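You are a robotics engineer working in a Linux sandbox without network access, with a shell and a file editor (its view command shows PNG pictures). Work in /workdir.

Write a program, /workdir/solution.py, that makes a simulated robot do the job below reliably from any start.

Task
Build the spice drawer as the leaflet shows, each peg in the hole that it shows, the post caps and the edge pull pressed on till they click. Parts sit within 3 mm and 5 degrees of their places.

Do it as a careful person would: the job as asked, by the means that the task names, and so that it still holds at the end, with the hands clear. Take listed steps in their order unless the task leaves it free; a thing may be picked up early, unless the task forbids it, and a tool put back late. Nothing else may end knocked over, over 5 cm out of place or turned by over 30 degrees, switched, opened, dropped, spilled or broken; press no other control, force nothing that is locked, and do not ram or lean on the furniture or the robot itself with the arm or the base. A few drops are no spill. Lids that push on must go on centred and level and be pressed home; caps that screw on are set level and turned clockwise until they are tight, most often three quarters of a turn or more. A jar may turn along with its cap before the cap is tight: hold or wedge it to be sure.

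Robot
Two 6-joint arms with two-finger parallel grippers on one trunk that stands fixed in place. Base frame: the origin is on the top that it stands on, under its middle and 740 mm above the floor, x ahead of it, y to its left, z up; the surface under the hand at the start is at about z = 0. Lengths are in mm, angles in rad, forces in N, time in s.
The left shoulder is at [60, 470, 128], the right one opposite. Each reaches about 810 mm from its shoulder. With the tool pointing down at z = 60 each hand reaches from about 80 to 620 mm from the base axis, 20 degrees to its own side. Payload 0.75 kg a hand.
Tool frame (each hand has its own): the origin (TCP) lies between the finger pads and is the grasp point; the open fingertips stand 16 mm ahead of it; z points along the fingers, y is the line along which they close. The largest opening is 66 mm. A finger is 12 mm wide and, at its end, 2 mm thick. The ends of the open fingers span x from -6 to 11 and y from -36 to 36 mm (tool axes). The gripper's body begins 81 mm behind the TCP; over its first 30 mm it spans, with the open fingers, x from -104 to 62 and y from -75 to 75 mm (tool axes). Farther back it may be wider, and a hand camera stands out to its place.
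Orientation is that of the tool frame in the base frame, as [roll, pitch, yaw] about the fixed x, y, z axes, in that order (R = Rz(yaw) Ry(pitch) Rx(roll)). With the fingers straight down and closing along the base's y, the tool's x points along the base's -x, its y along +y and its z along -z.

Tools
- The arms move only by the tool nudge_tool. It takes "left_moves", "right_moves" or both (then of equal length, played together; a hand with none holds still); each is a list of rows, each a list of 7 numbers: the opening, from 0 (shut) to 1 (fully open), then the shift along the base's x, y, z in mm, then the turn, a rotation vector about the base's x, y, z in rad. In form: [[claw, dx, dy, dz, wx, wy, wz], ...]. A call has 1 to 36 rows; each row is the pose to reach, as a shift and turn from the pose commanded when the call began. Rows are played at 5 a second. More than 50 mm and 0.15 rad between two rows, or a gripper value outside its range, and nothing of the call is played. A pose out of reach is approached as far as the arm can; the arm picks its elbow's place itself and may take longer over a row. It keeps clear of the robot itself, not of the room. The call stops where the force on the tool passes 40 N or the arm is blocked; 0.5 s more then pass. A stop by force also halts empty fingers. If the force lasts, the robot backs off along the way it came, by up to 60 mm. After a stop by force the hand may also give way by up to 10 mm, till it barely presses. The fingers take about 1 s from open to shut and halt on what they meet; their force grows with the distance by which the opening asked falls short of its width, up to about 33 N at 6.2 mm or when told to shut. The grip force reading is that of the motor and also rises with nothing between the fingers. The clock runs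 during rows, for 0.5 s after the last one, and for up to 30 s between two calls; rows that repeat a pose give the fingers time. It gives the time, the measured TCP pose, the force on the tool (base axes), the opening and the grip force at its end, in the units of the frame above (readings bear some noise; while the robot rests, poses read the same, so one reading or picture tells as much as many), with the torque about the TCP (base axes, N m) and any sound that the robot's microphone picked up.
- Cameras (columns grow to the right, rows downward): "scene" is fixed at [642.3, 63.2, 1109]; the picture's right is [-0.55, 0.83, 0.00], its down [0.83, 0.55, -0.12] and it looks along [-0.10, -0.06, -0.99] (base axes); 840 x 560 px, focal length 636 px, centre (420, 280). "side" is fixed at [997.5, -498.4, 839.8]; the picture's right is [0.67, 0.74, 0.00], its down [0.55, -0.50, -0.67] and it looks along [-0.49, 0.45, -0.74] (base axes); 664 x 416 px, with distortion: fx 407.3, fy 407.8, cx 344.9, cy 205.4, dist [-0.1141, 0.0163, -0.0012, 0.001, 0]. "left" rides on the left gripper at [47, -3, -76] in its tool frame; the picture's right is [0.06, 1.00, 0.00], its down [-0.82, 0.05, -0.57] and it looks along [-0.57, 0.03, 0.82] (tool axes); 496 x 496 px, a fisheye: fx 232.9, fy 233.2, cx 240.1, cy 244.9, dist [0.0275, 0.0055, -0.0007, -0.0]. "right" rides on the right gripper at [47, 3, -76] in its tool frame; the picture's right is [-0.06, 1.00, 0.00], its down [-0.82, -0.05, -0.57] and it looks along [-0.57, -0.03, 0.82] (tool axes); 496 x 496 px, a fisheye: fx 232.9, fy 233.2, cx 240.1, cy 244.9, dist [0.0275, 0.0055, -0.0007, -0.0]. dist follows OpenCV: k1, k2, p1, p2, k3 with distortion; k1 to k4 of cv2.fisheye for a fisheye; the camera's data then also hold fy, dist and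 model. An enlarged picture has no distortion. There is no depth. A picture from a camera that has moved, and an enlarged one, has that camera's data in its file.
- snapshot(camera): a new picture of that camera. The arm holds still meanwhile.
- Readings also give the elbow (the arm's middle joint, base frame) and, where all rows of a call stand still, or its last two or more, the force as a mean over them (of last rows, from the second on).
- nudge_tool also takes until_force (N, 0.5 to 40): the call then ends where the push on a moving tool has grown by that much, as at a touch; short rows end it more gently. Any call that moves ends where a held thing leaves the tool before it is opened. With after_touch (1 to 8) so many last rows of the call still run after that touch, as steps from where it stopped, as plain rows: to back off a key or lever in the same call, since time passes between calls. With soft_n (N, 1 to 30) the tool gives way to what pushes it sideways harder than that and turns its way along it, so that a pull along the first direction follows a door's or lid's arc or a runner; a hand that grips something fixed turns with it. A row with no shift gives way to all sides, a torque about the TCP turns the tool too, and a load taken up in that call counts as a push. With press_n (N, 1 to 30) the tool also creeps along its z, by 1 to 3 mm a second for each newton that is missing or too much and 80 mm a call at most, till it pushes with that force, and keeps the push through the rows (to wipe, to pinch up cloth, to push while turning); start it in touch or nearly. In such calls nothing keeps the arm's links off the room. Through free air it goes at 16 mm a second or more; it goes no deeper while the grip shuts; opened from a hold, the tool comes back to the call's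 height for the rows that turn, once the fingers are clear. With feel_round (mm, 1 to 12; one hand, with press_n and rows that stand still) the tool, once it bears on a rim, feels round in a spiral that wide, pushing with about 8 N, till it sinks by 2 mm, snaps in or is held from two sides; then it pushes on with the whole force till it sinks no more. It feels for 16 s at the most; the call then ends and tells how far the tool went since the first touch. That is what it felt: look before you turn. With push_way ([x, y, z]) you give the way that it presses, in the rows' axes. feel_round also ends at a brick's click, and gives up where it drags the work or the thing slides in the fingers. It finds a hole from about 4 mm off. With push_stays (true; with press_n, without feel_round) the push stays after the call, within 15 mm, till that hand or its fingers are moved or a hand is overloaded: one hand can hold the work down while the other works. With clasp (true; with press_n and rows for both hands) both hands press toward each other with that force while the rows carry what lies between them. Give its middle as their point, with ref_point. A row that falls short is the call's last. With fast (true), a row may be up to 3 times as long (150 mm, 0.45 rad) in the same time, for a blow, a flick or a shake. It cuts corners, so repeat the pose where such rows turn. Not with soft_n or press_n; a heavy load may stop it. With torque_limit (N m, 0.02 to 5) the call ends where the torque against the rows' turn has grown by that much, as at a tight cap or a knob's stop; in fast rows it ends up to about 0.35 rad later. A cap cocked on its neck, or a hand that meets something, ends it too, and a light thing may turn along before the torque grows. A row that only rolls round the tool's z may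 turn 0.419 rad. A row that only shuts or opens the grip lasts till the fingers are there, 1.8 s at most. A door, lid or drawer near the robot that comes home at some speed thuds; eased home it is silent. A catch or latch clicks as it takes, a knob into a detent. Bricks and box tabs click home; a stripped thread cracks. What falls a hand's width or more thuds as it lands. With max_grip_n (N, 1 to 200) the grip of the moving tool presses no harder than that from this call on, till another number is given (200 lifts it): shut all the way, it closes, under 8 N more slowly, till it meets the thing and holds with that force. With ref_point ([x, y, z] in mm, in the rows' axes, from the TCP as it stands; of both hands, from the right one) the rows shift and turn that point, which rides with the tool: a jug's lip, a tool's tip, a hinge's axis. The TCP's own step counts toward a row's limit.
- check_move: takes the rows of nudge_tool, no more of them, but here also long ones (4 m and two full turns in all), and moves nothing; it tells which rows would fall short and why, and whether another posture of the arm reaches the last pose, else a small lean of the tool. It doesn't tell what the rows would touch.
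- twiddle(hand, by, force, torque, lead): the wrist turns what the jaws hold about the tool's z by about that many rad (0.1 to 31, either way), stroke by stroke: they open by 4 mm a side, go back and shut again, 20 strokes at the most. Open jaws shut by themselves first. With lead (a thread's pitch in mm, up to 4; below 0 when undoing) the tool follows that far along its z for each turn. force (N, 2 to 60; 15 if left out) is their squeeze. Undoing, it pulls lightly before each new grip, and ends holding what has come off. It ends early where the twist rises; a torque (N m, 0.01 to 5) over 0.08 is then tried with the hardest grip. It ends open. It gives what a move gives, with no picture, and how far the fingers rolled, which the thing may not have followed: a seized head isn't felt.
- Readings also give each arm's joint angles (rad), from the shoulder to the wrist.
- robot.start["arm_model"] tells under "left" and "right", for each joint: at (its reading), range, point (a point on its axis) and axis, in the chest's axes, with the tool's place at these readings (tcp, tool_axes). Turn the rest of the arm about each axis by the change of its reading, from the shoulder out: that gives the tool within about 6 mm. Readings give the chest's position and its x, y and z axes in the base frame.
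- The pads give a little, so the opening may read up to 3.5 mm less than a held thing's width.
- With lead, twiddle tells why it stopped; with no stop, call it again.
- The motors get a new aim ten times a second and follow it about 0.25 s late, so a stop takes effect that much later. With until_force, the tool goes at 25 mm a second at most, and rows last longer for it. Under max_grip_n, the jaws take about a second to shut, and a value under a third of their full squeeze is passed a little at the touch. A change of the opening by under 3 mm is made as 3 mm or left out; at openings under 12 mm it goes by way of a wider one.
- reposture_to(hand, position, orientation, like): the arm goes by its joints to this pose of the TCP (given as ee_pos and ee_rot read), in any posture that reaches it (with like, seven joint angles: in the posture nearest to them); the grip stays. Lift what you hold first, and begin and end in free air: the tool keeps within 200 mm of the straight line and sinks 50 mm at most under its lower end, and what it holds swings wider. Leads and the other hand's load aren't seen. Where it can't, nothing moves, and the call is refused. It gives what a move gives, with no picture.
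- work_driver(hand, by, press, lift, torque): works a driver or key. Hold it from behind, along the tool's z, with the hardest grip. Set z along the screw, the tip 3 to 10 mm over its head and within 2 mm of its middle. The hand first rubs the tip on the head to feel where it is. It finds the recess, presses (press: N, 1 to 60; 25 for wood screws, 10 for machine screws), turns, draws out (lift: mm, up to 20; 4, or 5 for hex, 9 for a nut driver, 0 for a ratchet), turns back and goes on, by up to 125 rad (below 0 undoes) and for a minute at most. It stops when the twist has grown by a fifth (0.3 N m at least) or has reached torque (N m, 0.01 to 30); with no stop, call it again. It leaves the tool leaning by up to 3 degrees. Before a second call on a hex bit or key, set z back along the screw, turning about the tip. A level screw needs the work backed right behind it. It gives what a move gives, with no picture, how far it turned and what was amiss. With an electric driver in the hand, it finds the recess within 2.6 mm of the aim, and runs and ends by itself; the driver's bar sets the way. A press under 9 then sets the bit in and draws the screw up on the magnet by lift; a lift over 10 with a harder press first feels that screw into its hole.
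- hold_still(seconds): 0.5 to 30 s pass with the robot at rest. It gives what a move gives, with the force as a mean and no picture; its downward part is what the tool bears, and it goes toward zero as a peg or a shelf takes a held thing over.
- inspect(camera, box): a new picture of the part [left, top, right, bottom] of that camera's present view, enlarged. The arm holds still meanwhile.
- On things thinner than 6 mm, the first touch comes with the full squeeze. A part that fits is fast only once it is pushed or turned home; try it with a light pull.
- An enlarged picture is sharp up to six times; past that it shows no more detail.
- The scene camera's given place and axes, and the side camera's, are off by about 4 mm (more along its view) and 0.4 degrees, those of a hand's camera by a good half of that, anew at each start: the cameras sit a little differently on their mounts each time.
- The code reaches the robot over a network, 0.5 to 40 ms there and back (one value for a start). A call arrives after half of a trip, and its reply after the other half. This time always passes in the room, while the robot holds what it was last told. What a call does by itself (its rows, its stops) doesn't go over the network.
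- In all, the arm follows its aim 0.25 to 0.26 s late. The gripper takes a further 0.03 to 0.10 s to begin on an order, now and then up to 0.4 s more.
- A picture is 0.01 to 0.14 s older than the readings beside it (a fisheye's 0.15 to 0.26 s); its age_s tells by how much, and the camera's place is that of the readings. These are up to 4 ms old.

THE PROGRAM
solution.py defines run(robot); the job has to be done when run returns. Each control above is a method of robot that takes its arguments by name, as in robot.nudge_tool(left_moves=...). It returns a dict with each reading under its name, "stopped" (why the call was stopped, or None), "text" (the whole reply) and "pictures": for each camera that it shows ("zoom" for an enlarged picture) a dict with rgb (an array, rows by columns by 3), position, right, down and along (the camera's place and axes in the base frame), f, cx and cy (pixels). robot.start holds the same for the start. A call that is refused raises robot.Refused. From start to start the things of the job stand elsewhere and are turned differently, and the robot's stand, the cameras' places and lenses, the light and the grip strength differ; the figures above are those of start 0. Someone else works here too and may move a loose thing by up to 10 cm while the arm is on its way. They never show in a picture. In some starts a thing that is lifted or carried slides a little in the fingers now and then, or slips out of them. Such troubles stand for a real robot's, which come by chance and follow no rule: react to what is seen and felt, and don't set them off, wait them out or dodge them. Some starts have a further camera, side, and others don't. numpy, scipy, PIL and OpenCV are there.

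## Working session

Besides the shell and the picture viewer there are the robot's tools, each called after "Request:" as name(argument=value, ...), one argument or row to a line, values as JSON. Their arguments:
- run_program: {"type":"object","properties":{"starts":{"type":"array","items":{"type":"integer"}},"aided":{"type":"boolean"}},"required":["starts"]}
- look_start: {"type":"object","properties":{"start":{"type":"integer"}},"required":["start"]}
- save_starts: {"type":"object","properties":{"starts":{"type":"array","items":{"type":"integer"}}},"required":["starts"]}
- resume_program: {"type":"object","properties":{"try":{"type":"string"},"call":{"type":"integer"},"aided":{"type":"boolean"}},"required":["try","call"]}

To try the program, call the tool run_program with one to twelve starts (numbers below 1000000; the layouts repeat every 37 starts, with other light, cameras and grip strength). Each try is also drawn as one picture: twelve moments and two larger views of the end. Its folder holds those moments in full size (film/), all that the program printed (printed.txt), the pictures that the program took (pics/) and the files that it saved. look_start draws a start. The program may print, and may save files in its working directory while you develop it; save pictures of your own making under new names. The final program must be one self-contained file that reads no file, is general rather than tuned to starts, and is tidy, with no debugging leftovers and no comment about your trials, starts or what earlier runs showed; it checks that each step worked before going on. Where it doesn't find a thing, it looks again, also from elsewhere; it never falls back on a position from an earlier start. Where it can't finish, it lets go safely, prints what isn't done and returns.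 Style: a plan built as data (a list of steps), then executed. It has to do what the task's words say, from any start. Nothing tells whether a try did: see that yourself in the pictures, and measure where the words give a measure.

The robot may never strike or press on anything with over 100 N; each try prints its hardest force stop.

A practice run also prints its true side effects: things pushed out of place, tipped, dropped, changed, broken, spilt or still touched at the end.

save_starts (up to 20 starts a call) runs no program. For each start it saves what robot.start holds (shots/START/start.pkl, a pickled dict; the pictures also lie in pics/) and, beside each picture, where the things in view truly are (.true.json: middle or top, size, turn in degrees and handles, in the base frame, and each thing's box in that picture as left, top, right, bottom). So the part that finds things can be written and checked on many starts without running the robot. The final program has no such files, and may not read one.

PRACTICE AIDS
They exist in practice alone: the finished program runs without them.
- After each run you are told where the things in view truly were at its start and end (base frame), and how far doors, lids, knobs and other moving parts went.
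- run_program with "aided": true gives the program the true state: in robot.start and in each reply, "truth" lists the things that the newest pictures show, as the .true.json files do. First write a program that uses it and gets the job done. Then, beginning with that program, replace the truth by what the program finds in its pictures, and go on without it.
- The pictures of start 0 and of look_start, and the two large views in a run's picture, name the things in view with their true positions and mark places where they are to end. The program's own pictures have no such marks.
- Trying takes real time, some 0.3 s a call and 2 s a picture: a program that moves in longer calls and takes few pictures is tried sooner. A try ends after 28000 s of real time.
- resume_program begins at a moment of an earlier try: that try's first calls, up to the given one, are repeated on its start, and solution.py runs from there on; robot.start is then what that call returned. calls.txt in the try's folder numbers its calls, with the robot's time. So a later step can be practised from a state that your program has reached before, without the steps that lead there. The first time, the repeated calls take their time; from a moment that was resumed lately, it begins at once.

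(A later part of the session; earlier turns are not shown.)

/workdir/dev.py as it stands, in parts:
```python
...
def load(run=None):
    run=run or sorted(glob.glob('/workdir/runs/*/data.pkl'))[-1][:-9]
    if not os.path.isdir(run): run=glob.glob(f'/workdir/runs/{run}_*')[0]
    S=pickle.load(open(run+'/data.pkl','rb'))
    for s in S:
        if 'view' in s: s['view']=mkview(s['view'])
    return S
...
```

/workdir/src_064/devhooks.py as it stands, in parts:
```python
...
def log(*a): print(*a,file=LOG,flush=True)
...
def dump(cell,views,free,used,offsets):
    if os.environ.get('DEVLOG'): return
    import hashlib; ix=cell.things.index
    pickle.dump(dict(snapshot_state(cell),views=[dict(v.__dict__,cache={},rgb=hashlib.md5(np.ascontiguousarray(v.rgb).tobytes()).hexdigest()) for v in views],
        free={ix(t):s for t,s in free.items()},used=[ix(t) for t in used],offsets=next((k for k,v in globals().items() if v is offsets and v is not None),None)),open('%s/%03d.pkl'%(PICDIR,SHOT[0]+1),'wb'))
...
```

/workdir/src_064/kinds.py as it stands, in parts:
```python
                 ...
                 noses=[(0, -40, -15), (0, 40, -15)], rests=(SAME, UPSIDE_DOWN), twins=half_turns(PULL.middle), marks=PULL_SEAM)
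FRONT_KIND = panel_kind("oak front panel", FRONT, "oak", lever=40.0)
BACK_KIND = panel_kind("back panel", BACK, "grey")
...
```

View /workdir/v/a.jpg

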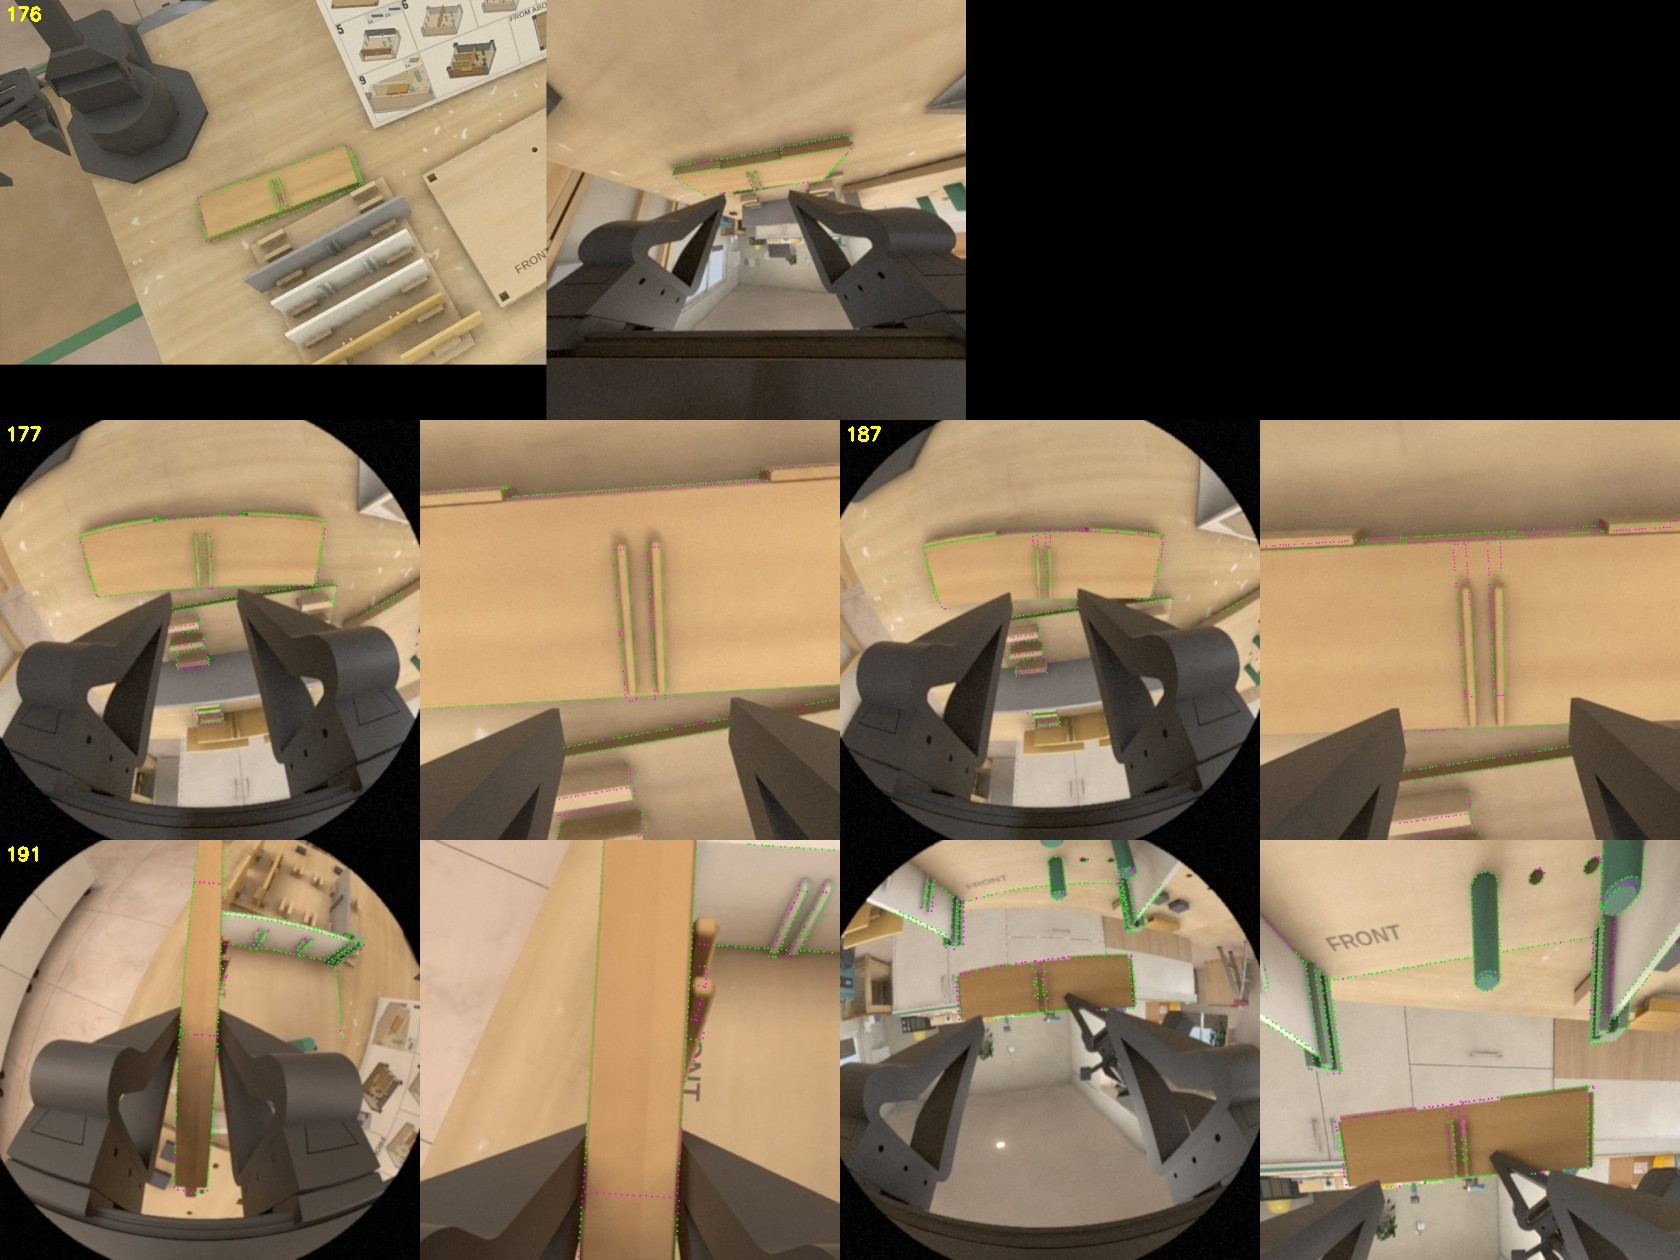

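```bash
cd /workdir && grep -H "marks \(oak\|back\|ribbed\|long\)" runs/0[56]*/log.txt | sed 's/runs\///; s/\/log.txt: *marks//; s/ front panel//' | awk '{k=$1; $1=""; a[k]=a[k] " |" $0} END{for(k in a) print k, a[k]}' | sort | tr -s ' ' | cut -c1-260; sed -n 205,214p src/shapes.py; sed -n 25,135p src/fit.py
```

```text
051_start77 | oak [58.7 46.3] | ribbed side panel [33.8 18.6] | oak [100. 49.] | oak [99.1 67.2] | back panel [-1.2 0.1] | long divider [25.5 -9.3]
051_start78 | oak [ -0. -15.7] | ribbed side panel [31.5 17.3] | oak [15.8 -2.8] | back panel [ 5.7 -14.1] | long divider [26.4 2.8]
051_start79 | ribbed side panel [ 25.4 -16.2] | oak [ 7.2 -4.3] | back panel [17.6 -8.3] | long divider [39. -1.8]
051_start81 | oak [-0. 24.4] | ribbed side panel [35.7 41.1] | oak [12.4 -7.3] | back panel [ 8.1 -7.5] | long divider [48.4 12.2]
051_start82 | oak [ 10.7 -10.6] | ribbed side panel [30.2 -8. ] | oak [ 8.2 -7.4] | back panel [ 7.9 -11.4] | long divider [ 30.2 -14.7]
051_start83 | ribbed side panel [31.5 15.4] | oak [4.8 4.4] | back panel [11.9 -6.8] | long divider [ 1.4 -2.1]
051_start84 | ribbed side panel [27.7 9.9] | oak [ 23.7 -12. ] | back panel [29.1 -8.2] | long divider [36.6 22.5]
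051_start85 | ribbed side panel [14.6 2.1] | oak [23.4 -8.4] | back panel [ 9. -7.9] | long divider [ 71.4 -17.5]
051_start87 | oak [ 2.6 -5. ] | ribbed side panel [35.6 -7.1] | oak [ 23.6 -14.4] | back panel [11.2 -7.4] | long divider [37.5 -5.5]
051_start88 | oak [27.9 1.8] | ribbed side panel [41.6 13.2] | oak [26.5 3.9] | back panel [ 26.7 -10.8] | long divider [39.9 -3.8]
056_start89 | ribbed side panel [18.7 -3.8 21.7 -1.3] | ribbed side panel [ 36.2 -17.8 4.6 -5.9] | ribbed side panel [136. 6.4 41.2 2.2]
056_start92 | oak [24.2 -3.5 15.3 -0. ]
056_start93 | oak [ -0. -20.9 -0. -5.2] | oak [ -0. -10.5 -0.9 -4.2] | oak [-0. -4.8 -0.5 -6.4] | oak [ -0. -17.9 -0. -17.6] | oak [ -0. -21.9 -0. -10. ] | oak [-1. 18.9 -1.4 12. ] | oak [ -0. -16.8 -0. -17.7] | oak [ 3. -9.3 2. -6.8] | oak [ -0. -21.7 -0. -3.
056_start94 | oak [ -0. -13. 1.1 -13.1] | long divider [ 8.6 -4.2 3.7 -2.7]
056_start96 | oak [-0. 14.1 1.9 14.6] | back panel [-0. -1.8 -0.2 0.1] | back panel [-9.2 10.5 -4.8 11.8] | back panel [17.8 5.3 13.7 -4.6] | back panel [51.4 5.1 40.1 -0. ]
056_start97 | oak [21.1 -3. 14.4 -0. ] | long divider [ 9.2 -1.9 11. -4.6] | long divider [ 55.6 -0.5 21.4 -10.1] | long divider [ 15.5 -37.8 7.7 -29.5]
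056_start99 | ribbed side panel [ 2.4 -46. -0. -47.7]
057_start129 | oak [-0. 12.8 -1.9 20.2] | oak [ 24.2 -9.8 18.5 -14.5] | oak [ 8.9 -6.6 8.4 -13.4] | oak [ 5.5 -5.3 11.1 -14.8] | oak [ 7.7 -7.9 6.9 -13.4] | oak [ 5.3 -7.2 8.9 -14.4] | oak [ 10.7 -6.4 11.6 -13.2] | oak [ 7. -6.5 2.2 -13.7] | oak [ 7. -7.1 8.9 
057_start131 | oak [ -0. -10.3 -0.3 -9.8] | oak [ 5.4 -14.6 11. -8.4] | oak [ 41.5 -10.1 55.5 -14. ]
057_start133 | oak [-0. 11.9 -0. 12.5] | oak [ 6.2 -6.2 16.2 -3.4] | oak [ 10.7 -13.3 24.5 -20.8] | oak [ 7.7 -6.3 16.5 -3.5] | oak [84.9 -3.2 23.4 -0.5]
057_start134 | oak [ 0.6 9.1 -0.5 11.9] | oak [15.2 -6.4 5.5 -9.1] | oak [ 54.9 -12.9 18.6 -23.3]
060_start138 | oak [-0. -2.7] | oak [ 7.8 -4.1] | oak [ 5.1 -8.4] | oak [74.2 -5.8]
060_start139 | oak [-0. 11.4] | oak [ 5.1 -10.7] | oak [ 50.8 -16.4]
060_start144 | oak [-0. 10.5] | oak [ 6.4 -1.9] | oak [78.3 -0. ]
060_start146 | oak [ 3.9 -2.3] | oak [14.1 -4.7] | oak [ 26.8 -13.4] | ribbed side panel [4.1 3.7]
060_start147 | oak [15.6 -0.5] | oak [ 9.2 -10.7] | oak [ 60.8 -20.4]
060_start149 | oak [27.8 -0. 18.4 1.9] | oak [118.5 4.9 68.2 -0. ] | oak [ 70.9 -11.2]
064_start151 | oak [29.3 -0. 19. -0.1] | oak [54.4 -0. 93.4 -0. ] | oak [37.4 -0. 46.2 2. ] | oak [ 22.7 -16.5]
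064_start152 | oak [-0. -2.6] | oak [ 4.9 -9.5] | oak [ 36.1 -15.6]
064_start155 | oak [-0. 7.] | oak [ 2.4 17.7] | oak [4.6 3.5] | oak [31.5 -6.6]
064_start156 | oak [ 2.5 -3.1] | oak [ 6.7 -11.2] | oak [ 35.9 -18. ]
064_start161 | oak [-0. 1.4] | oak [ 1.6 -14.1] | oak [ 4.1 -16. ]
CAP = Shape([square(14.25, 0.03, 4), square(14.25, -8.1, -0.03)], rounding=(1.0, 0.4), spacing=0.5)
CAP_HOLLOW = Lines([[apply(rot_z(k * np.pi / 2), (x, 11.5, -8.15)) for x in (-10, 10)] for k in range(4)])
PULL = Shape([box(x0, x1, -40, 40, z0, z1) for x0, x1, z0, z1 in [(-11.2, 11.17, 0.03, 2.6), (11.23, 29.4, 0.03, 2.6), (-11.2, -8.5, -9.8, -0.03),
                                                                  (8.5, 11.2, -9.8, -0.03), (27, 29.4, -6, -0.03)]], rounding=0.5, spacing=0.5)
PULL_SEAM = Lines([[(x, y, z) for y in (-37, 37)] for x, z in ((11.2, 2.65), (8.5, -9.85), (11.2, -9.85))])
FRONT = Shape([box(-116.5, 116.5, -8, 8, 0, NOTCH_HEIGHT), box(-116.5, -41, -8, 8, NOTCH_HEIGHT, 70), box(41, 116.5, -8, 8, NOTCH_HEIGHT, 70),
               box(-122.5, 122.5, -3, 3, 0, 65)] + rib_pairs([0], 8))
BACK, RIBBED, PLAIN = panel(245, 70, [0]), panel(205, 70, [-35, 35]), panel(205, 70)
LONG, SHORT = panel(204, 54, [-37.5, 32.5]), panel(121, 54)
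class Sight:
    """Pictures, each with the body that stands for its camera, and the bodies in them."""

    def __init__(self, views, bodies):
        self.views, self.bodies, self.cameras = views, bodies, list(dict.fromkeys(views.values()))

    @property
    def free(self):
        return [b for b in self.cameras + self.bodies if b.sigma is not None]

    def in_camera(self, body, view):
        return inv(self.views[view].T) @ body.placed

    def outline(self, body, view, spacing=4.0):
        """The body's edge points that this view should show, and their directions, in the body's frame."""
        C = self.in_camera(body, view)
        edges = body.shape.edges(inv(C)[:3, 3])
        X, D = apply(C, edges.points), edges.directions
        uv = view.project(X)
        along = norm(view.project(X + 0.5 * D @ C[:3, :3].T) - uv) * 2
        keep = view.inside(uv, 4) & (X[:, 2] > 10) & (along * norm(X) > 0.15 * view.f)
        keep &= (np.arange(len(X)) * 0.618034) % 1 < along * edges.spacing / spacing
        P, D, X = (edges.points + edges.inset)[keep], D[keep], X[keep]
        seen = np.ones(len(P), bool)
        for other in self.bodies:
            if seen.any():
                B = inv(self.in_camera(other, view))
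                seen[seen] = ~other.shape.hides(B[:3, 3], apply(B, X[seen]))
        return P[seen], D[seen]

    def normals(self, body, view, P, D):
        C = self.in_camera(body, view)
        X = apply(C, P)
        uv = view.project(X)
        t = view.project(X + 0.2 * D @ C[:3, :3].T) - uv
        t /= np.maximum(norm(t)[:, None], 1e-9)
        return X, uv, np.c_[-t[:, 1], t[:, 0]]

    @staticmethod
    def steps(view, uv, n, reach):
        """For each point the three clearest steps in colour across its edge: offsets in pixels and strengths."""
        s = np.arange(-reach - 2, reach + 2.1, 0.5 if reach < 5 else 1.0)
        t = np.c_[n[:, 1], -n[:, 0]]
        spots = uv[:, None, None] + s[None, :, None, None] * n[:, None, None] + np.array([-2, 0, 2])[None, None, :, None] * t[:, None, None]
        profile = sample(view.smooth(0.9), spots).mean(2)
        k = int(round(1 / (s[1] - s[0])))
        g = np.linalg.norm(profile[:, 2 * k:] - profile[:, :-2 * k], axis=2)
        a, b, c = g[:, :-2], g[:, 1:-1], g[:, 2:]
        peak = np.where((b > a) & (b >= c), b, 0)
        place = s[k + 1:-k - 1] + (s[1] - s[0]) * 0.5 * (a - c) / np.minimum(a - 2 * b + c, -1e-9) * (peak > 0)
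        best = np.argsort(-peak, 1)[:, :3]
        return np.take_along_axis(place, best, 1), np.take_along_axis(peak, best, 1)

    def matches(self, reach):
        """For each used body in each view: its edge points, their pixels and normals, and the steps near them."""
        for body, view in itertools.product([b for b in self.bodies if b.used], self.views):
            P, D = self.outline(body, view)
            if len(P):
                _, uv, n = self.normals(body, view, P, D)
                yield (body, view, P, uv, n) + self.steps(view, uv, n, reach)

    def refine(self, reaches=(10, 6, 3, 2), starts=None):
        """Moves the free poses till the edges lie on the steps in the pictures; gives the share that does."""
        free = self.free
        starts = starts or [b.T.copy() for b in free]
        slot = {b: slice(6 * i, 6 * i + 6) for i, b in enumerate(free)}
        prior = np.concatenate([1 / b.sigma ** 2 for b in free])
        for reach in reaches:
            matches = list(self.matches(reach))
            for width in (0.6 * reach, 0.45 * reach, 0.35 * reach):
                H = np.diag(prior)
                g = -prior * np.concatenate([b.offset(s) for b, s in zip(free, starts)])
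                for body, view, P, uv, n, place, strength in matches:
                    X = apply(self.in_camera(body, view), P)
                    now = view.project(X)
                    miss = place - ((now - uv) * n).sum(1)[:, None]
                    like = ramp(strength, FAINT, CLEAR) * (1 + np.minimum(strength, 0.3)) / (1 + (miss / width) ** 2) ** 2
                    pick = like.argmax(1)[:, None]
                    w, r = np.take_along_axis(like, pick, 1)[:, 0], np.take_along_axis(miss, pick, 1)[:, 0]
                    G = np.stack([((view.project(X + 0.05 * e) - now) * n).sum(1) / 0.05 for e in np.eye(3)], 1)
                    w /= (PIXEL_NOISE ** 2 + (SHAPE_NOISE * norm(G)) ** 2) * (3 + len(P) / INDEPENDENT_EDGES)
                    J = np.zeros((len(P), len(prior)))
                    for mover, sign in ((body, 1), (body.carrier, 1), (self.views[view], -1)):
                        if mover in slot:
                            F = self.in_camera(mover, view) @ mover.pivot
                            A = sign * G @ F[:3, :3]
                            J[:, slot[mover]] += np.c_[A, np.cross(apply(inv(F), X), A)]
                    H += (J.T * w) @ J
                    g += (J.T * w) @ r
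                step = np.linalg.solve(H, g)
                for b in free:
                    b.T = b.moved(step[slot[b]])
        for b in free:
            b.spread = np.linalg.inv(H)[slot[b], slot[b]]
        return self.rate()

    def rate(self):
        """Gives each body the share of its edge points that lie on a step, and returns that share over all.
        Cameras that show a fair number of points count alike."""
        tally = np.zeros((len(self.bodies), len(self.cameras), 2))
        for body, view, P, _, _, place, strength in self.matches(3):
            hits = (ramp(strength, FAINT, CLEAR) * np.exp(-(place / 1.5) ** 2)).max(1)
            tally[self.bodies.index(body), self.cameras.index(self.views[view])] += hits.sum(), len(P)

        def share(hits, counts):
            return (hits / np.maximum(counts, 100)).sum() / max(np.minimum(counts / 100, 1).sum(), 1e-9)

        for body, (hits, counts) in zip(self.bodies, tally.transpose(0, 2, 1)):
            body.score, body.count = share(hits, counts), counts.sum()
        return share(*tally.sum(0).T)
```

```bash
cd /workdir && cat > t8.py <<'E'
from rp import *
import re
out=[]
for f in sorted(glob.glob('runs/05[67]*/log.txt')+glob.glob('runs/06[04]*/log.txt')):
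    run=f[:-8]; k=0
    for m in re.finditer(r'#(\d+) (hand [lr] (?![lr] )|size up).*?(oak|back|ribbed|long) (0\.\d+)/\d+ \[',open(f).read()):
        n=int(m.group(1)); p='%s/seen/%03d.pkl'%(run,n)
        if not os.path.exists(p): continue
        d=pickle.load(open(p,'rb'))
        for i in d['free']:
            name,T,h,fit=d['things'][i]
            if h is None and abs(T[2,2])<0.5 and k<4 and not fit: out.append((run,n,name,m.group(2)[:4])); k+=1
pickle.dump(out,open('/tmp/flat.pkl','wb')); print(len(out)); print([(r[5:],n,a[:3],b[0]) for r,n,a,b in out])
E
./py t8.py | fold -w 230; sed -n '/^class Shape/,/^class Group/p' src/shapes.py | head -130
```

```text
7
[('060_start149', 209, 'oak', 's'), ('060_start149', 210, 'oak', 'h'), ('060_start149', 211, 'oak', 'h'), ('064_start151', 176, 'oak', 's'), ('064_start151', 177, 'oak', 'h'), ('064_start151', 187, 'oak', 'h'), ('064_start151', 18
8, 'oak', 'h')]
class Shape:
    """A solid of boxes, each with its edges rounded by a radius, and of upright rods (radius, z0, z1),
    with round (x, y, z, r) and square (x, y, z, half) holes. Edges below floor are left out."""

    def __init__(self, boxes=(), rods=(), round_holes=(), square_holes=(), rounding=0.0, spacing=1.0, floor=-np.inf):
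        self.boxes, self.rods = np.array(boxes, float).reshape(-1, 2, 3), list(rods)
        self.spacing, self.floor = spacing, floor
        lines = list(self._box_edges(np.broadcast_to(rounding, len(self.boxes))))
        for x, y, z, r in list(round_holes) + [(0, 0, z, r) for r, z0, z1 in rods for z in (z0, z1)]:
            a = np.arange(0, 2 * np.pi, min(spacing / r, 0.4))
            lines.append((np.c_[x + r * np.cos(a), y + r * np.sin(a), z + 0 * a], np.c_[np.cos(a), np.sin(a), 0 * a], UP, 0.0))
        for (x, y, z, h), R in itertools.product(square_holes, rot_z(np.arange(4) * np.pi / 2)[:, :3, :3]):
            t = np.linspace(-0.8 * h, 0.8 * h, max(5, int(2 * h / spacing)))
            lines.append((np.c_[t, h + 0 * t, 0 * t] @ R.T + [x, y, z], -R[:, 1], UP, 0.0))
        rows = np.vstack([np.hstack([np.broadcast_to(column, line[0].shape) for column in line]) for line in lines])
        rows = rows[rows[:, 2] > floor].reshape(-1, 4, 3)
        self.points, self.faces, self.rounding = rows[:, 0], rows[:, 1:3], rows[:, 3]
        self.directions = np.cross(rows[:, 1], rows[:, 2])
        solids = np.array(list(self.boxes) + [square(r, z0, z1) for r, z0, z1 in rods])
        self.blocks, self.bounds = Blocks.of(solids), np.array([solids.min((0, 1)), solids.max((0, 1))])
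        ring = np.exp(1j * np.arange(12) * np.pi / 6)
        self.hulls = [corners_of(b) for b in self.boxes]
        self.hulls += [np.array([(r * p.real, r * p.imag, z) for p in ring for z in (z0, z1)]) for r, z0, z1 in rods]
        self.corners, self.middle = np.vstack(self.hulls), self.bounds.mean(0)
        self.weight = 7e-6 * np.prod(2 * self.blocks.half, 1).sum()

    def contains(self, P):
        inside = ((P[:, None] > self.boxes[:, 0]) & (P[:, None] < self.boxes[:, 1])).all(2).any(1)
        for r, z0, z1 in self.rods:
            inside |= (np.hypot(P[:, 0], P[:, 1]) < r) & (P[:, 2] > z0) & (P[:, 2] < z1)
        return inside

    def _box_edges(self, roundings):
        """For each edge of each box: its points that stand out, the normals of its two faces, and its radius."""
        E = np.eye(3)
        for (corners, radius), k, a, b in itertools.product(zip(self.boxes, roundings), range(3), (0, 1), (0, 1)):
            i, j = (k + 1) % 3, (k + 2) % 3
            count = max(1, int((corners[1, k] - corners[0, k]) / self.spacing))
            t = corners[0, k] + (np.arange(count) + 0.5) / count * (corners[1, k] - corners[0, k])
            P = t[:, None] * E[k] + corners[a, i] * E[i] + corners[b, j] * E[j]
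            filled = sum(self.contains(P + 0.02 * (s * E[i] + u * E[j])).astype(int) for s in (-1, 1) for u in (-1, 1))
            yield P[filled == 1], (2 * a - 1) * E[i], (2 * b - 1) * E[j], radius

    def edges(self, eye):
        """The edges, and the rods' outlines, as seen from eye."""
        facing = np.einsum("nkj,nj->nk", self.faces, eye - self.points)
        mix = np.where((facing > 0).all(1, keepdims=True), 1.0, np.abs(facing[:, ::-1]) + 1e-9)
        inset = self.rounding * np.einsum("nk,nkj->nj", mix / norm(mix)[:, None] - 1, self.faces)
        P, D = [self.points], [self.directions]
        for r, z0, z1 in self.rods:
            z = np.arange(max(z0, self.floor) + 0.5, z1, self.spacing)
            spread = np.arccos(min(1.0, r / max(np.hypot(eye[0], eye[1]), 1e-6)))
            for a in np.arctan2(eye[1], eye[0]) + np.array([-spread, spread]):
                P.append(np.c_[r * np.cos(a) + 0 * z, r * np.sin(a) + 0 * z, z])
                D.append(np.tile(UP, (len(z), 1)))
        P, D = np.vstack(P), np.vstack(D)
        return Edges(P, D, np.full(len(P), self.spacing), np.vstack([inset, np.zeros((len(P) - len(inset), 3))]))

    def hides(self, eye, P):
        """Which points the shape hides from eye; a box with the eye inside it hides nothing."""
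        d = P - eye
        d[np.abs(d) < 1e-9] = 1e-9
        hidden = np.zeros(len(P), bool)

        def crosses(boxes, d):
            a, b = (boxes[None, :, 0] + 0.03 - eye) / d[:, None], (boxes[None, :, 1] - 0.03 - eye) / d[:, None]
            return (np.maximum(np.minimum(a, b).max(2), 0) < np.minimum(np.maximum(a, b).min(2), 1)).any(1)

        near = crosses(self.bounds[None], d)
        d = d[near]
        if len(d):
            hit = crosses(self.boxes[((eye < self.boxes[:, 0]) | (eye > self.boxes[:, 1])).any(1)], d)
            for r, z0, z1 in self.rods:
                a, b = (d[:, :2] ** 2).sum(1), d[:, :2] @ eye[:2]
                root = np.sqrt(np.maximum(b * b - a * (eye[:2] @ eye[:2] - (r - 0.05) ** 2), 0))
                s, u = (z0 + 0.03 - eye[2]) / d[:, 2], (z1 - 0.03 - eye[2]) / d[:, 2]
                hit |= np.maximum((-b - root) / a, np.maximum(np.minimum(s, u), 0)) < np.minimum((-b + root) / a, np.minimum(np.maximum(s, u), 1))
            hidden[near] = hit
        return hidden


class Group:
```

```bash
cd /workdir && wc -l src/*.py && cat src/survey.py
```

```text
   262 src/arm.py
    98 src/cam.py
   240 src/carry.py
   277 src/cell.py
    81 src/devhooks.py
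   125 src/find.py
   222 src/fit.py
   171 src/geo.py
   136 src/kinds.py
   128 src/main.py
   151 src/plan.py
   213 src/shapes.py
   294 src/survey.py
   525 src/work.py
  2923 total


# ---------------------------------------------------------------- taking stock

LEAFLET_LEAN = rot_y(-29.5 * DEG)
IN_RACK = [(BACK_KIND, at(-100, 0, 0, -90)), (RIBBED_KIND, at(-50, 0, 0, -90)), (PLAIN_KIND, at(0, 0, 0, 90)), (LONG_KIND, at(50, 0, 0, 90)),
           (SHORT_KIND, at(100, -75, 0, 90)), (SHORT_KIND, at(100, 75, 0, 90)), (FRONT_KIND, at(-150, 0, 0, 90))]
ON_TRAY = ([(CAP_KIND, at(40, y, 8.1)) for y in TRAY_ROW] + [(POST_KIND, at(-100, y)) for y in TRAY_ROW]
           + [(PULL_KIND, at(105, 0, 17.2))] + [(PEG_KIND, at(-30, y)) for y in TRAY_ROW])
PLACES = {RACK_KIND: IN_RACK, TRAY_KIND: ON_TRAY}
STOCK = [kind for kind, _ in IN_RACK + ON_TRAY]
LOOKOUTS = [((400, 400, 300), -2.0, 0.1), ((470, 330, 250), -1.2, 0.0), ((400, 440, 250), 0.3, -0.2)]
ON_A_TOP, PUSHED = (8, 8, 0.01, 0.01, 0.01, 3), offset_grid((130, 3.5), (130, 3.5), 0, 0, 0, (90, 2))
# From above, the bare rest on which the pull lies has half of the pull's edges.
PULL_OR_ITS_REST = 0.63


def on_table(T):
    return T[0, 3] < 735 and abs(T[1, 3]) < 595


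def clear_the_view(cell):
    """Lifts each arm from the shoulder and swings it to its own side."""
    for arm in cell.arms:
        q = arm.read_joints()
        reach = norm(arm.T[:2, 3] - arm.base[:2])
        arm.swing(q - [0, max(0.02, (350 - arm.T[2, 3]) / reach), 0, 0, 0, 0], PARKED[arm.hand])
        arm.renew_aim()


def lookouts(cell):
    """Names one camera after another, with the arms placed anew for each view of the table."""
    cell.park()
    yield "scene"
    for arm in cell.arms:
        for point, heading, pitch in LOOKOUTS:
            cell.travel(arm, tool_pose(np.multiply(point, (1, arm.side, 1)), arm.side * heading, pitch))
            yield from ("scene", arm.hand)
        cell.park(arm)


def seek(cell, kind, finder, *more):
    """Looks from one place after another till the finder gives something."""
    for camera in lookouts(cell):
        found = finder(cell, camera, cell.link.picture(camera), kind, *more)
        if found is not None:
            cell.park()
            return found
    raise Trouble(f"the {kind.name} wasn't found")


def unexplained(cell, camera, view, colour):
    """How much each pixel looks like the colour, leaving out the robot, the known parts and the leaflet."""
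    sight, bodies = cell.sight([view])
    known = np.zeros((view.height, view.width), np.uint8)
    for body in set(sight.bodies) - {bodies[t] for t in cell.fixtures}:
        paint(known, view, SAME, body.shape, sight.in_camera(body, view))
    return likeness(view.tint - cell.wood.get(camera, cell.wood["scene"]), colour) * (1 - cv2.dilate(known, np.ones((3, 3))))


def best_fit(cell, camera, shape, poses, sigma, pivot=None, but=()):
    """Of rough poses of a shape, the one that fits a close-up best, as a body. The things in but hide nothing."""
    found = []
    for T in poses:
        view = cell.link.close_up(camera, cell.eye(camera), apply(T, shape.corners), 4.0)
        sight, bodies = cell.sight([view])
        body = Body(shape, T, sigma, pivot=inv(T) @ pose(apply(T, shape.middle)) if pivot is None else pivot)
        sight.bodies = [b for b in sight.bodies if b not in [bodies[t] for t in but]] + [body]
        offsets = offset_grid((9, 1), (9, 1), 0, 0, 0, (sigma[5], max(1, sigma[5] / 9)))
        sight.best_of(body, sight.search(body, offsets, [view], [body], slack=3) + [body.T])
        shown('fit ' + camera, sight, {None: body}, [None], cell)  #dev
        found.append(body)
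    return max(found, key=lambda body: body.score * ramp(body.count, 0, 25), default=Body(shape, SAME))


def find_board(cell, camera, view, kind):
    """Finds the drawer bottom, and sets the scene camera's pose right by it."""
    board = Body(BOTTOM, spot_board(view, cell.eye(camera)), (20, 20, 0.01, 0.01, 0.01, 5))
    Sight({view: Body(None, cell.eye(camera))}, [board]).refine((5, 3))
    scene = Body(None, cell.scene, (4, 4, 8, 0.4, 0.4, 0.4))
    close = cell.link.close_up("scene", cell.scene, apply(board.T, BOTTOM.corners))
    if Sight({close: scene}, [board]).refine((12, 6, 3, 2)) < WELL_SEEN:
        return None
    cell.scene, cell.home, cell.wood["scene"] = scene.T, board.T, wood_tint(close, scene.T, board.T)
    return cell.add(kind, board.T)


def follow(cell, fixture):
    """Looks where a fixture stands now, with all that is on it, as it may have been pushed; gives how far it has gone."""
    before, corners = fixture.T, fixture.corners
    things = [t for t in cell.things if fixture in (t, t.holder)]
    group = Group([(t.kind.shape, inv(before) @ t.T) for t in things])
    body = best_fit(cell, "scene", group, [before], ON_A_TOP, SAME, things)
    if body.score < 0.8 * fixture.score or gap(body.T, before)[0] > 5:
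        view, rough = cell.link.picture("scene"), Body(group, before)
        poses = Sight({view: Body(None, cell.scene)}, [rough]).search(rough, PUSHED, [view], [rough], keep=4)
        moved = best_fit(cell, "scene", group, poses, ON_A_TOP, SAME, things)
        body = moved if moved.score > body.score + 0.05 else body
    log('  follow', fixture.kind.name, '%.2f' % body.score, vec(inv(before) @ body.T), 'from home %s' % vec(inv(cell.home) @ body.T) if fixture is cell.board else '')  #dev
    if body.score > SEEN:
        fixture.put(body.T)
        fixture.score = body.score
    elif fixture is cell.board:
        raise Trouble("the drawer bottom wasn't found again")
    return np.abs(corners - fixture.corners).max()


def find_leaflet(cell, camera, view, kind):
    rough = spot(view, cell.eye(camera), unexplained(cell, camera, view, kind.colour), LEAFLET, turned([LEAFLET_LEAN], range(-15, 16, 3)), 2)
    sheet = best_fit(cell, camera, LEAFLET, [T for _, T in rough], (15, 15, 3, 1, 2, 3), inv(LEAFLET_LEAN))
    return cell.add(kind, sheet.T) if sheet.score > GONE else None


def read_leaflet(cell, camera, view, kind):
    """Gives the holes that the leaflet shows for the pegs."""
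    sheet = cell.loose(kind)[0].T
    drawing = apply(sheet, [(0, y, z) for y in (70, 185) for z in (0, 100)])
    return read_drawing(cell.link.close_up(camera, cell.eye(camera), drawing), cell.eye(camera), sheet)


def find_holder(cell, camera, view, kind, top, marks):
    """Finds the rack or the tray by the first few parts on it."""
    places = PLACES[kind]
    group = Group([(k.shape, T) for k, T in places[:marks]])
    like = unexplained(cell, camera, view, places[0][0].colour)
    rough = spot(view, cell.eye(camera), like, group, turned([at(0, 0, top)], range(-24, 25, 3)), 3)
    body = best_fit(cell, camera, Group([(group, SAME), (kind.shape, SAME)]), [T for score, T in rough if score > 0.7 * rough[0][0]], ON_A_TOP)
    if body.score < SEEN:
        return None
    holder = cell.add(kind, body.T)
    for part, place in places:
        cell.add(part, body.T @ place, holder)
    return holder


def turn_about_if_wrong(cell, part, views):
    """Turns a part about in the mind if the pictures clearly show its marks so; gives that turn, or None.
    A part that is held, or a panel that stands, is taken to be the right way up."""
    upright = isinstance(part.holder, Arm) or part.kind.long and part.T[2, 2] > 0.9
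    T, turns, evidence = part.T, [SAME, *(turn for turn in part.kind.twins if turn[2, 2] > 0 or not upright)], []
    for turn in turns:
        part.put(T @ turn, part.holder)
        sight, bodies = cell.sight(views)
        marks = Body(part.kind.marks, bodies[part].T, (0.5, 0.5, 0.5, 0.1, 0.1, 0.1), carrier=bodies[part].carrier)
        sight.bodies.append(marks)
        sight.refine((5, 3))
        evidence.append((marks.score - (0.3 if part.kind.long else 0.5)) * marks.count)
    log('  marks', part.kind.name, np.array(evidence))  #dev
    best = np.argmax(evidence) if max(evidence) > evidence[0] + (15 if part.kind is CAP_KIND else 10) else 0
    part.put(T @ turns[best], part.holder)
    return turns[best] if best else None


def find_part(cell, camera, view, kind, least=0.5):
    """Looks all over the table for one more part of a kind, in each way that it can rest."""
    eye, like, rough = cell.eye(camera), unexplained(cell, camera, view, kind.colour), []
    like = like if kind.long else without_long_patches(view, eye, like, 140)
    for rest in kind.rests[:1 if kind is POST_KIND else None]:
        stances = turned([rest], range(0, 360 // (len(kind.turns) if abs(rest[2, 2]) > 0.9 else 1), 4 if kind.long else 15))
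        rough += [(score, T) for score, T in spot(view, eye, like, kind.shape, stances, 5, level=cell.level) if on_table(T)]
    rough = sorted(rough, key=lambda found: -found[0])[:8]
    sigma = (8, 8, 1, 3, 3, min(45, 1300 / kind.size.max()))
    body = best_fit(cell, camera, kind.shape, [T for score, T in rough if score > max(0.2, 0.7 * rough[0][0])], sigma)
    if body.score * ramp(body.count, 0, 25) < least:
        return None
    middle = apply(body.T, kind.shape.middle)
    ray = middle - eye[:3, 3]
    part = cell.add(kind, shifted(body.T, -ray / ray[2] * cell.height(kind.shape, body.T)), cell.support(middle))
    part.strayed, part.glimpse = True, (cell.link.close_up(camera, eye, around(middle, kind.size.max() / 2 + 25), 5.0), eye)
    if kind.marks:
        turn_about_if_wrong(cell, part, part.glimpse[:1])
    return part


def size_up(cell, part):
    """Has a hand look at a part that has strayed. With the first glimpse, that tells how high it lies and how it leans."""
    (first, eye), part.glimpse = part.glimpse, None
    kind, middle = part.kind, apply(part.T, part.kind.shape.middle)
    arm = min(cell.arms, key=lambda arm: norm(arm.shoulder - middle))
    cell.look_on(arm, part, part.T[None], unit(np.cross(UP, part.T[:3, kind.size.argmax()]) + 1e-3 * (middle - arm.shoulder)))
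    cell.believe(cell.from_hands({arm: np.vstack([t.corners for t in cell.fixtures])}, {}, cell.fixtures))
    second = cell.link.close_up(arm.hand, arm.camera, around(middle + 15 * UP, kind.size.max() / 2 + 30), 3.0)
    dump(cell, [first, second], {part: eye}, (), None)  #dev
    body = lean_and_height(cell, part, {first: Body(None, eye), second: Body(None, arm.camera, (1, 1, 1, 0.3, 0.3, 0.3))})
    corners = apply(body.T, kind.shape.corners)
    shift = (corners - part.corners).mean(0)
    if body.score < 0.55:
        cell.forget(part)
    elif np.abs(corners - part.corners - shift).max() > 4 or norm(shift) > 12:
        sunk = max(np.clip(-cell.height(kind.shape, body.T), 0, 3), -corners[:, 2].min())
        part.put(shifted(body.T, UP * sunk), cell.support(corners.mean(0)))
    cell.park(arm)
    return part in cell.things


def lean_and_height(cell, part, views):
    """Fits a part in two views, starting from a pose that is right only as the first one shows it."""
    shape, poses = part.kind.shape, [part.T]
    ray = unit(apply(part.T, shape.middle) - next(iter(views.values())).T[:3, 3])
    along_ray = tool_pose(apply(part.T, shape.middle), np.arctan2(ray[1], ray[0]), np.arccos(-ray[2]))
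    body = Body(shape, part.T, (10, 10, 30, 30, 30, 10), pivot=inv(part.T) @ along_ray)
    sight = Sight(views, [Body(t.kind.shape, t.T, used=False) for t in cell.things if t is not part] + [body])
    reach = np.r_[6, 6, 40, np.array([45, 45, 8]) * DEG]
    for share, count, slack, keep in ((1, 80000, 5, 6), (0.3, 8000, 3, 1)):
        starts, poses = poses, []
        for body.T in starts:
            offsets = cell.random.triangular(-1, 0, 1, (count, 6)) * reach * share - (0, 0, 20 * (share == 1), 0, 0, 0)
            poses += sight.search(body, offsets, list(views), [body], slack, keep)
    body.T = part.T
    sight.best_of(body, poses + [part.T])
    shown('size up', sight, {part: body}, [part], cell)  #dev
    return body


def retrieve(cell, camera, view, kind):
    """Finds a lost part; a faint likeness will do if a second look bears it out."""
    part = find_part(cell, camera, view, kind, GONE)
    return part if part and size_up(cell, part) else None


def only_leans(cell, part):
    """Whether a fitted part is seen close by its place, as where a neighbour pushes it aside."""
    body = best_fit(cell, "scene", part.kind.shape, [part.T], (3, 3, 0.5, 3, 3, 2), but=[part])
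    return body.score > SEEN and np.abs(apply(body.T, part.kind.shape.corners) - part.corners).max() < 8


def check_parts(cell):
    """Looks for each part where it was last, and in the empty places of the tray and the rack; forgets those that aren't there."""
    for fixture in cell.fixtures:
        for kind, place in PLACES.get(fixture.kind, ()):
            if cell.lacks(kind) and all(gap(fixture.T @ place, t.T)[0] > 15 for t in cell.things if t.kind is kind):
                cell.add(kind, fixture.T @ place, fixture)
    parts = [t for t in cell.things if t.kind in STOCK and not isinstance(t.holder, Arm)]
    while parts:
        near = [t for t in parts if t.holder is parts[0].holder and gap(t.T, parts[0].T)[0] < 350]
        bodies = cell.from_above({part: (1, 1, 0.2, 0.3, 0.3, 1) for part in near})
        for part in near:
            parts.remove(part)
            least = 0.6 * cell.board.score if part.fitted else PULL_OR_ITS_REST if part.kind is PULL_KIND else SEEN
            if bodies[part].score < least and bodies[part].count > 5 and not (part.fitted and only_leans(cell, part)):
                cell.forget(part)
            elif not part.fitted:
                part.put(bodies[part].T, part.holder)


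def look_round(cell):
    """Takes stock of the fixtures and the parts from above."""
    for fixture in cell.fixtures:
        follow(cell, fixture)
    check_parts(cell)
    for kind in sorted(STOCK, key=lambda kind: -kind.shape.weight):
        if cell.lacks(kind):
            find_part(cell, "scene", cell.link.picture("scene"), kind)


def sight_board(cell, arm):
    """Has a hand look at the drawer bottom and the tray, and learn from it where it truly is."""
    view = cell.link.picture(arm.hand)
    sight, bodies = cell.sight([view], (), [t for t in cell.things if t.kind in (BOTTOM_KIND, TRAY_KIND, PEG_KIND)], (15, 15, 15, 4, 4, 4))
    camera, seen = bodies[arm.hand], [b for b in sight.bodies if b.used]
    grid = offset_grid(0, 0, (8, 8), (4, 0.7), (4, 0.7), (3, 1)) if arm.sightings else offset_grid(0, 0, (15, 15), (11, 1), (11, 1), (8, 2))
    share = sight.best_of(camera, sight.search(camera, grid, [view], seen, slack=3, keep=3 if arm.sightings else 8) + [camera.T], (12, 8, 4, 2))
    shown('cal', sight, bodies, [], cell)  #dev
    if share > 0.5:
        before = arm.camera  #dev
        arm.learn(camera.T, camera.spread)
        cell.wood[arm.hand] = wood_tint(view, camera.T, cell.board.T)
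        log('  cal %.2f' % share, vec(inv(before) @ camera.T), vec(inv(arm.camera) @ camera.T))  #dev


def sight_fingers(cell, arm):
    """Has a hand look at its own open fingers, to learn where its camera sits."""
    view = cell.link.picture(arm.hand)
    mount, fingers = Body(None, arm.mount, (2.3, 2.3, 2.3, 0.1, 0.1, 0.1)), Body(OPEN_FINGERS, SAME)
    sight = Sight({view: mount}, [fingers])
    if sight.best_of(mount, sight.search(mount, offset_grid((6, 0.7), (6, 0.7), (6, 1.5), 0, 0, 0), [view], [fingers], slack=1), (4, 3, 2)) > 0.7:
        log('mount', as_vector(inv(arm.mount) @ mount.T), fingers.score)  #dev
        arm.mount = mount.T


def calibrate(cell, arm):
    """Learns how an arm's readings err, from looks at the drawer bottom from a few sides."""
    side, arm.error, arm.sightings = arm.side, np.zeros(15), []
    for offset, heading, pitch in [((10, 110, 190), -0.6, 0.45), ((-30, 60, 140), -1.4, 0.6), ((40, 110, 120), -0.3, 0.8), ((20, 60, 110), -0.9, 0.75)]:
        T = tool_pose(cell.board.T[:3, 3] + np.multiply(offset, (1, side, 1)), side * heading, pitch)
        while arm.posture(T)[2] < 0.95:
            T = shifted(T, (-5, 5 * side, 0))
        cell.travel(arm, T)
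        if not arm.sightings:
            sight_fingers(cell, arm)
        sight_board(cell, arm)
    cell.park(arm)
    if follow(cell, cell.board) > 3 or len(arm.sightings) < 2:
        raise Trouble(f"the {arm.hand} hand didn't get a steady view of the drawer bottom")
```

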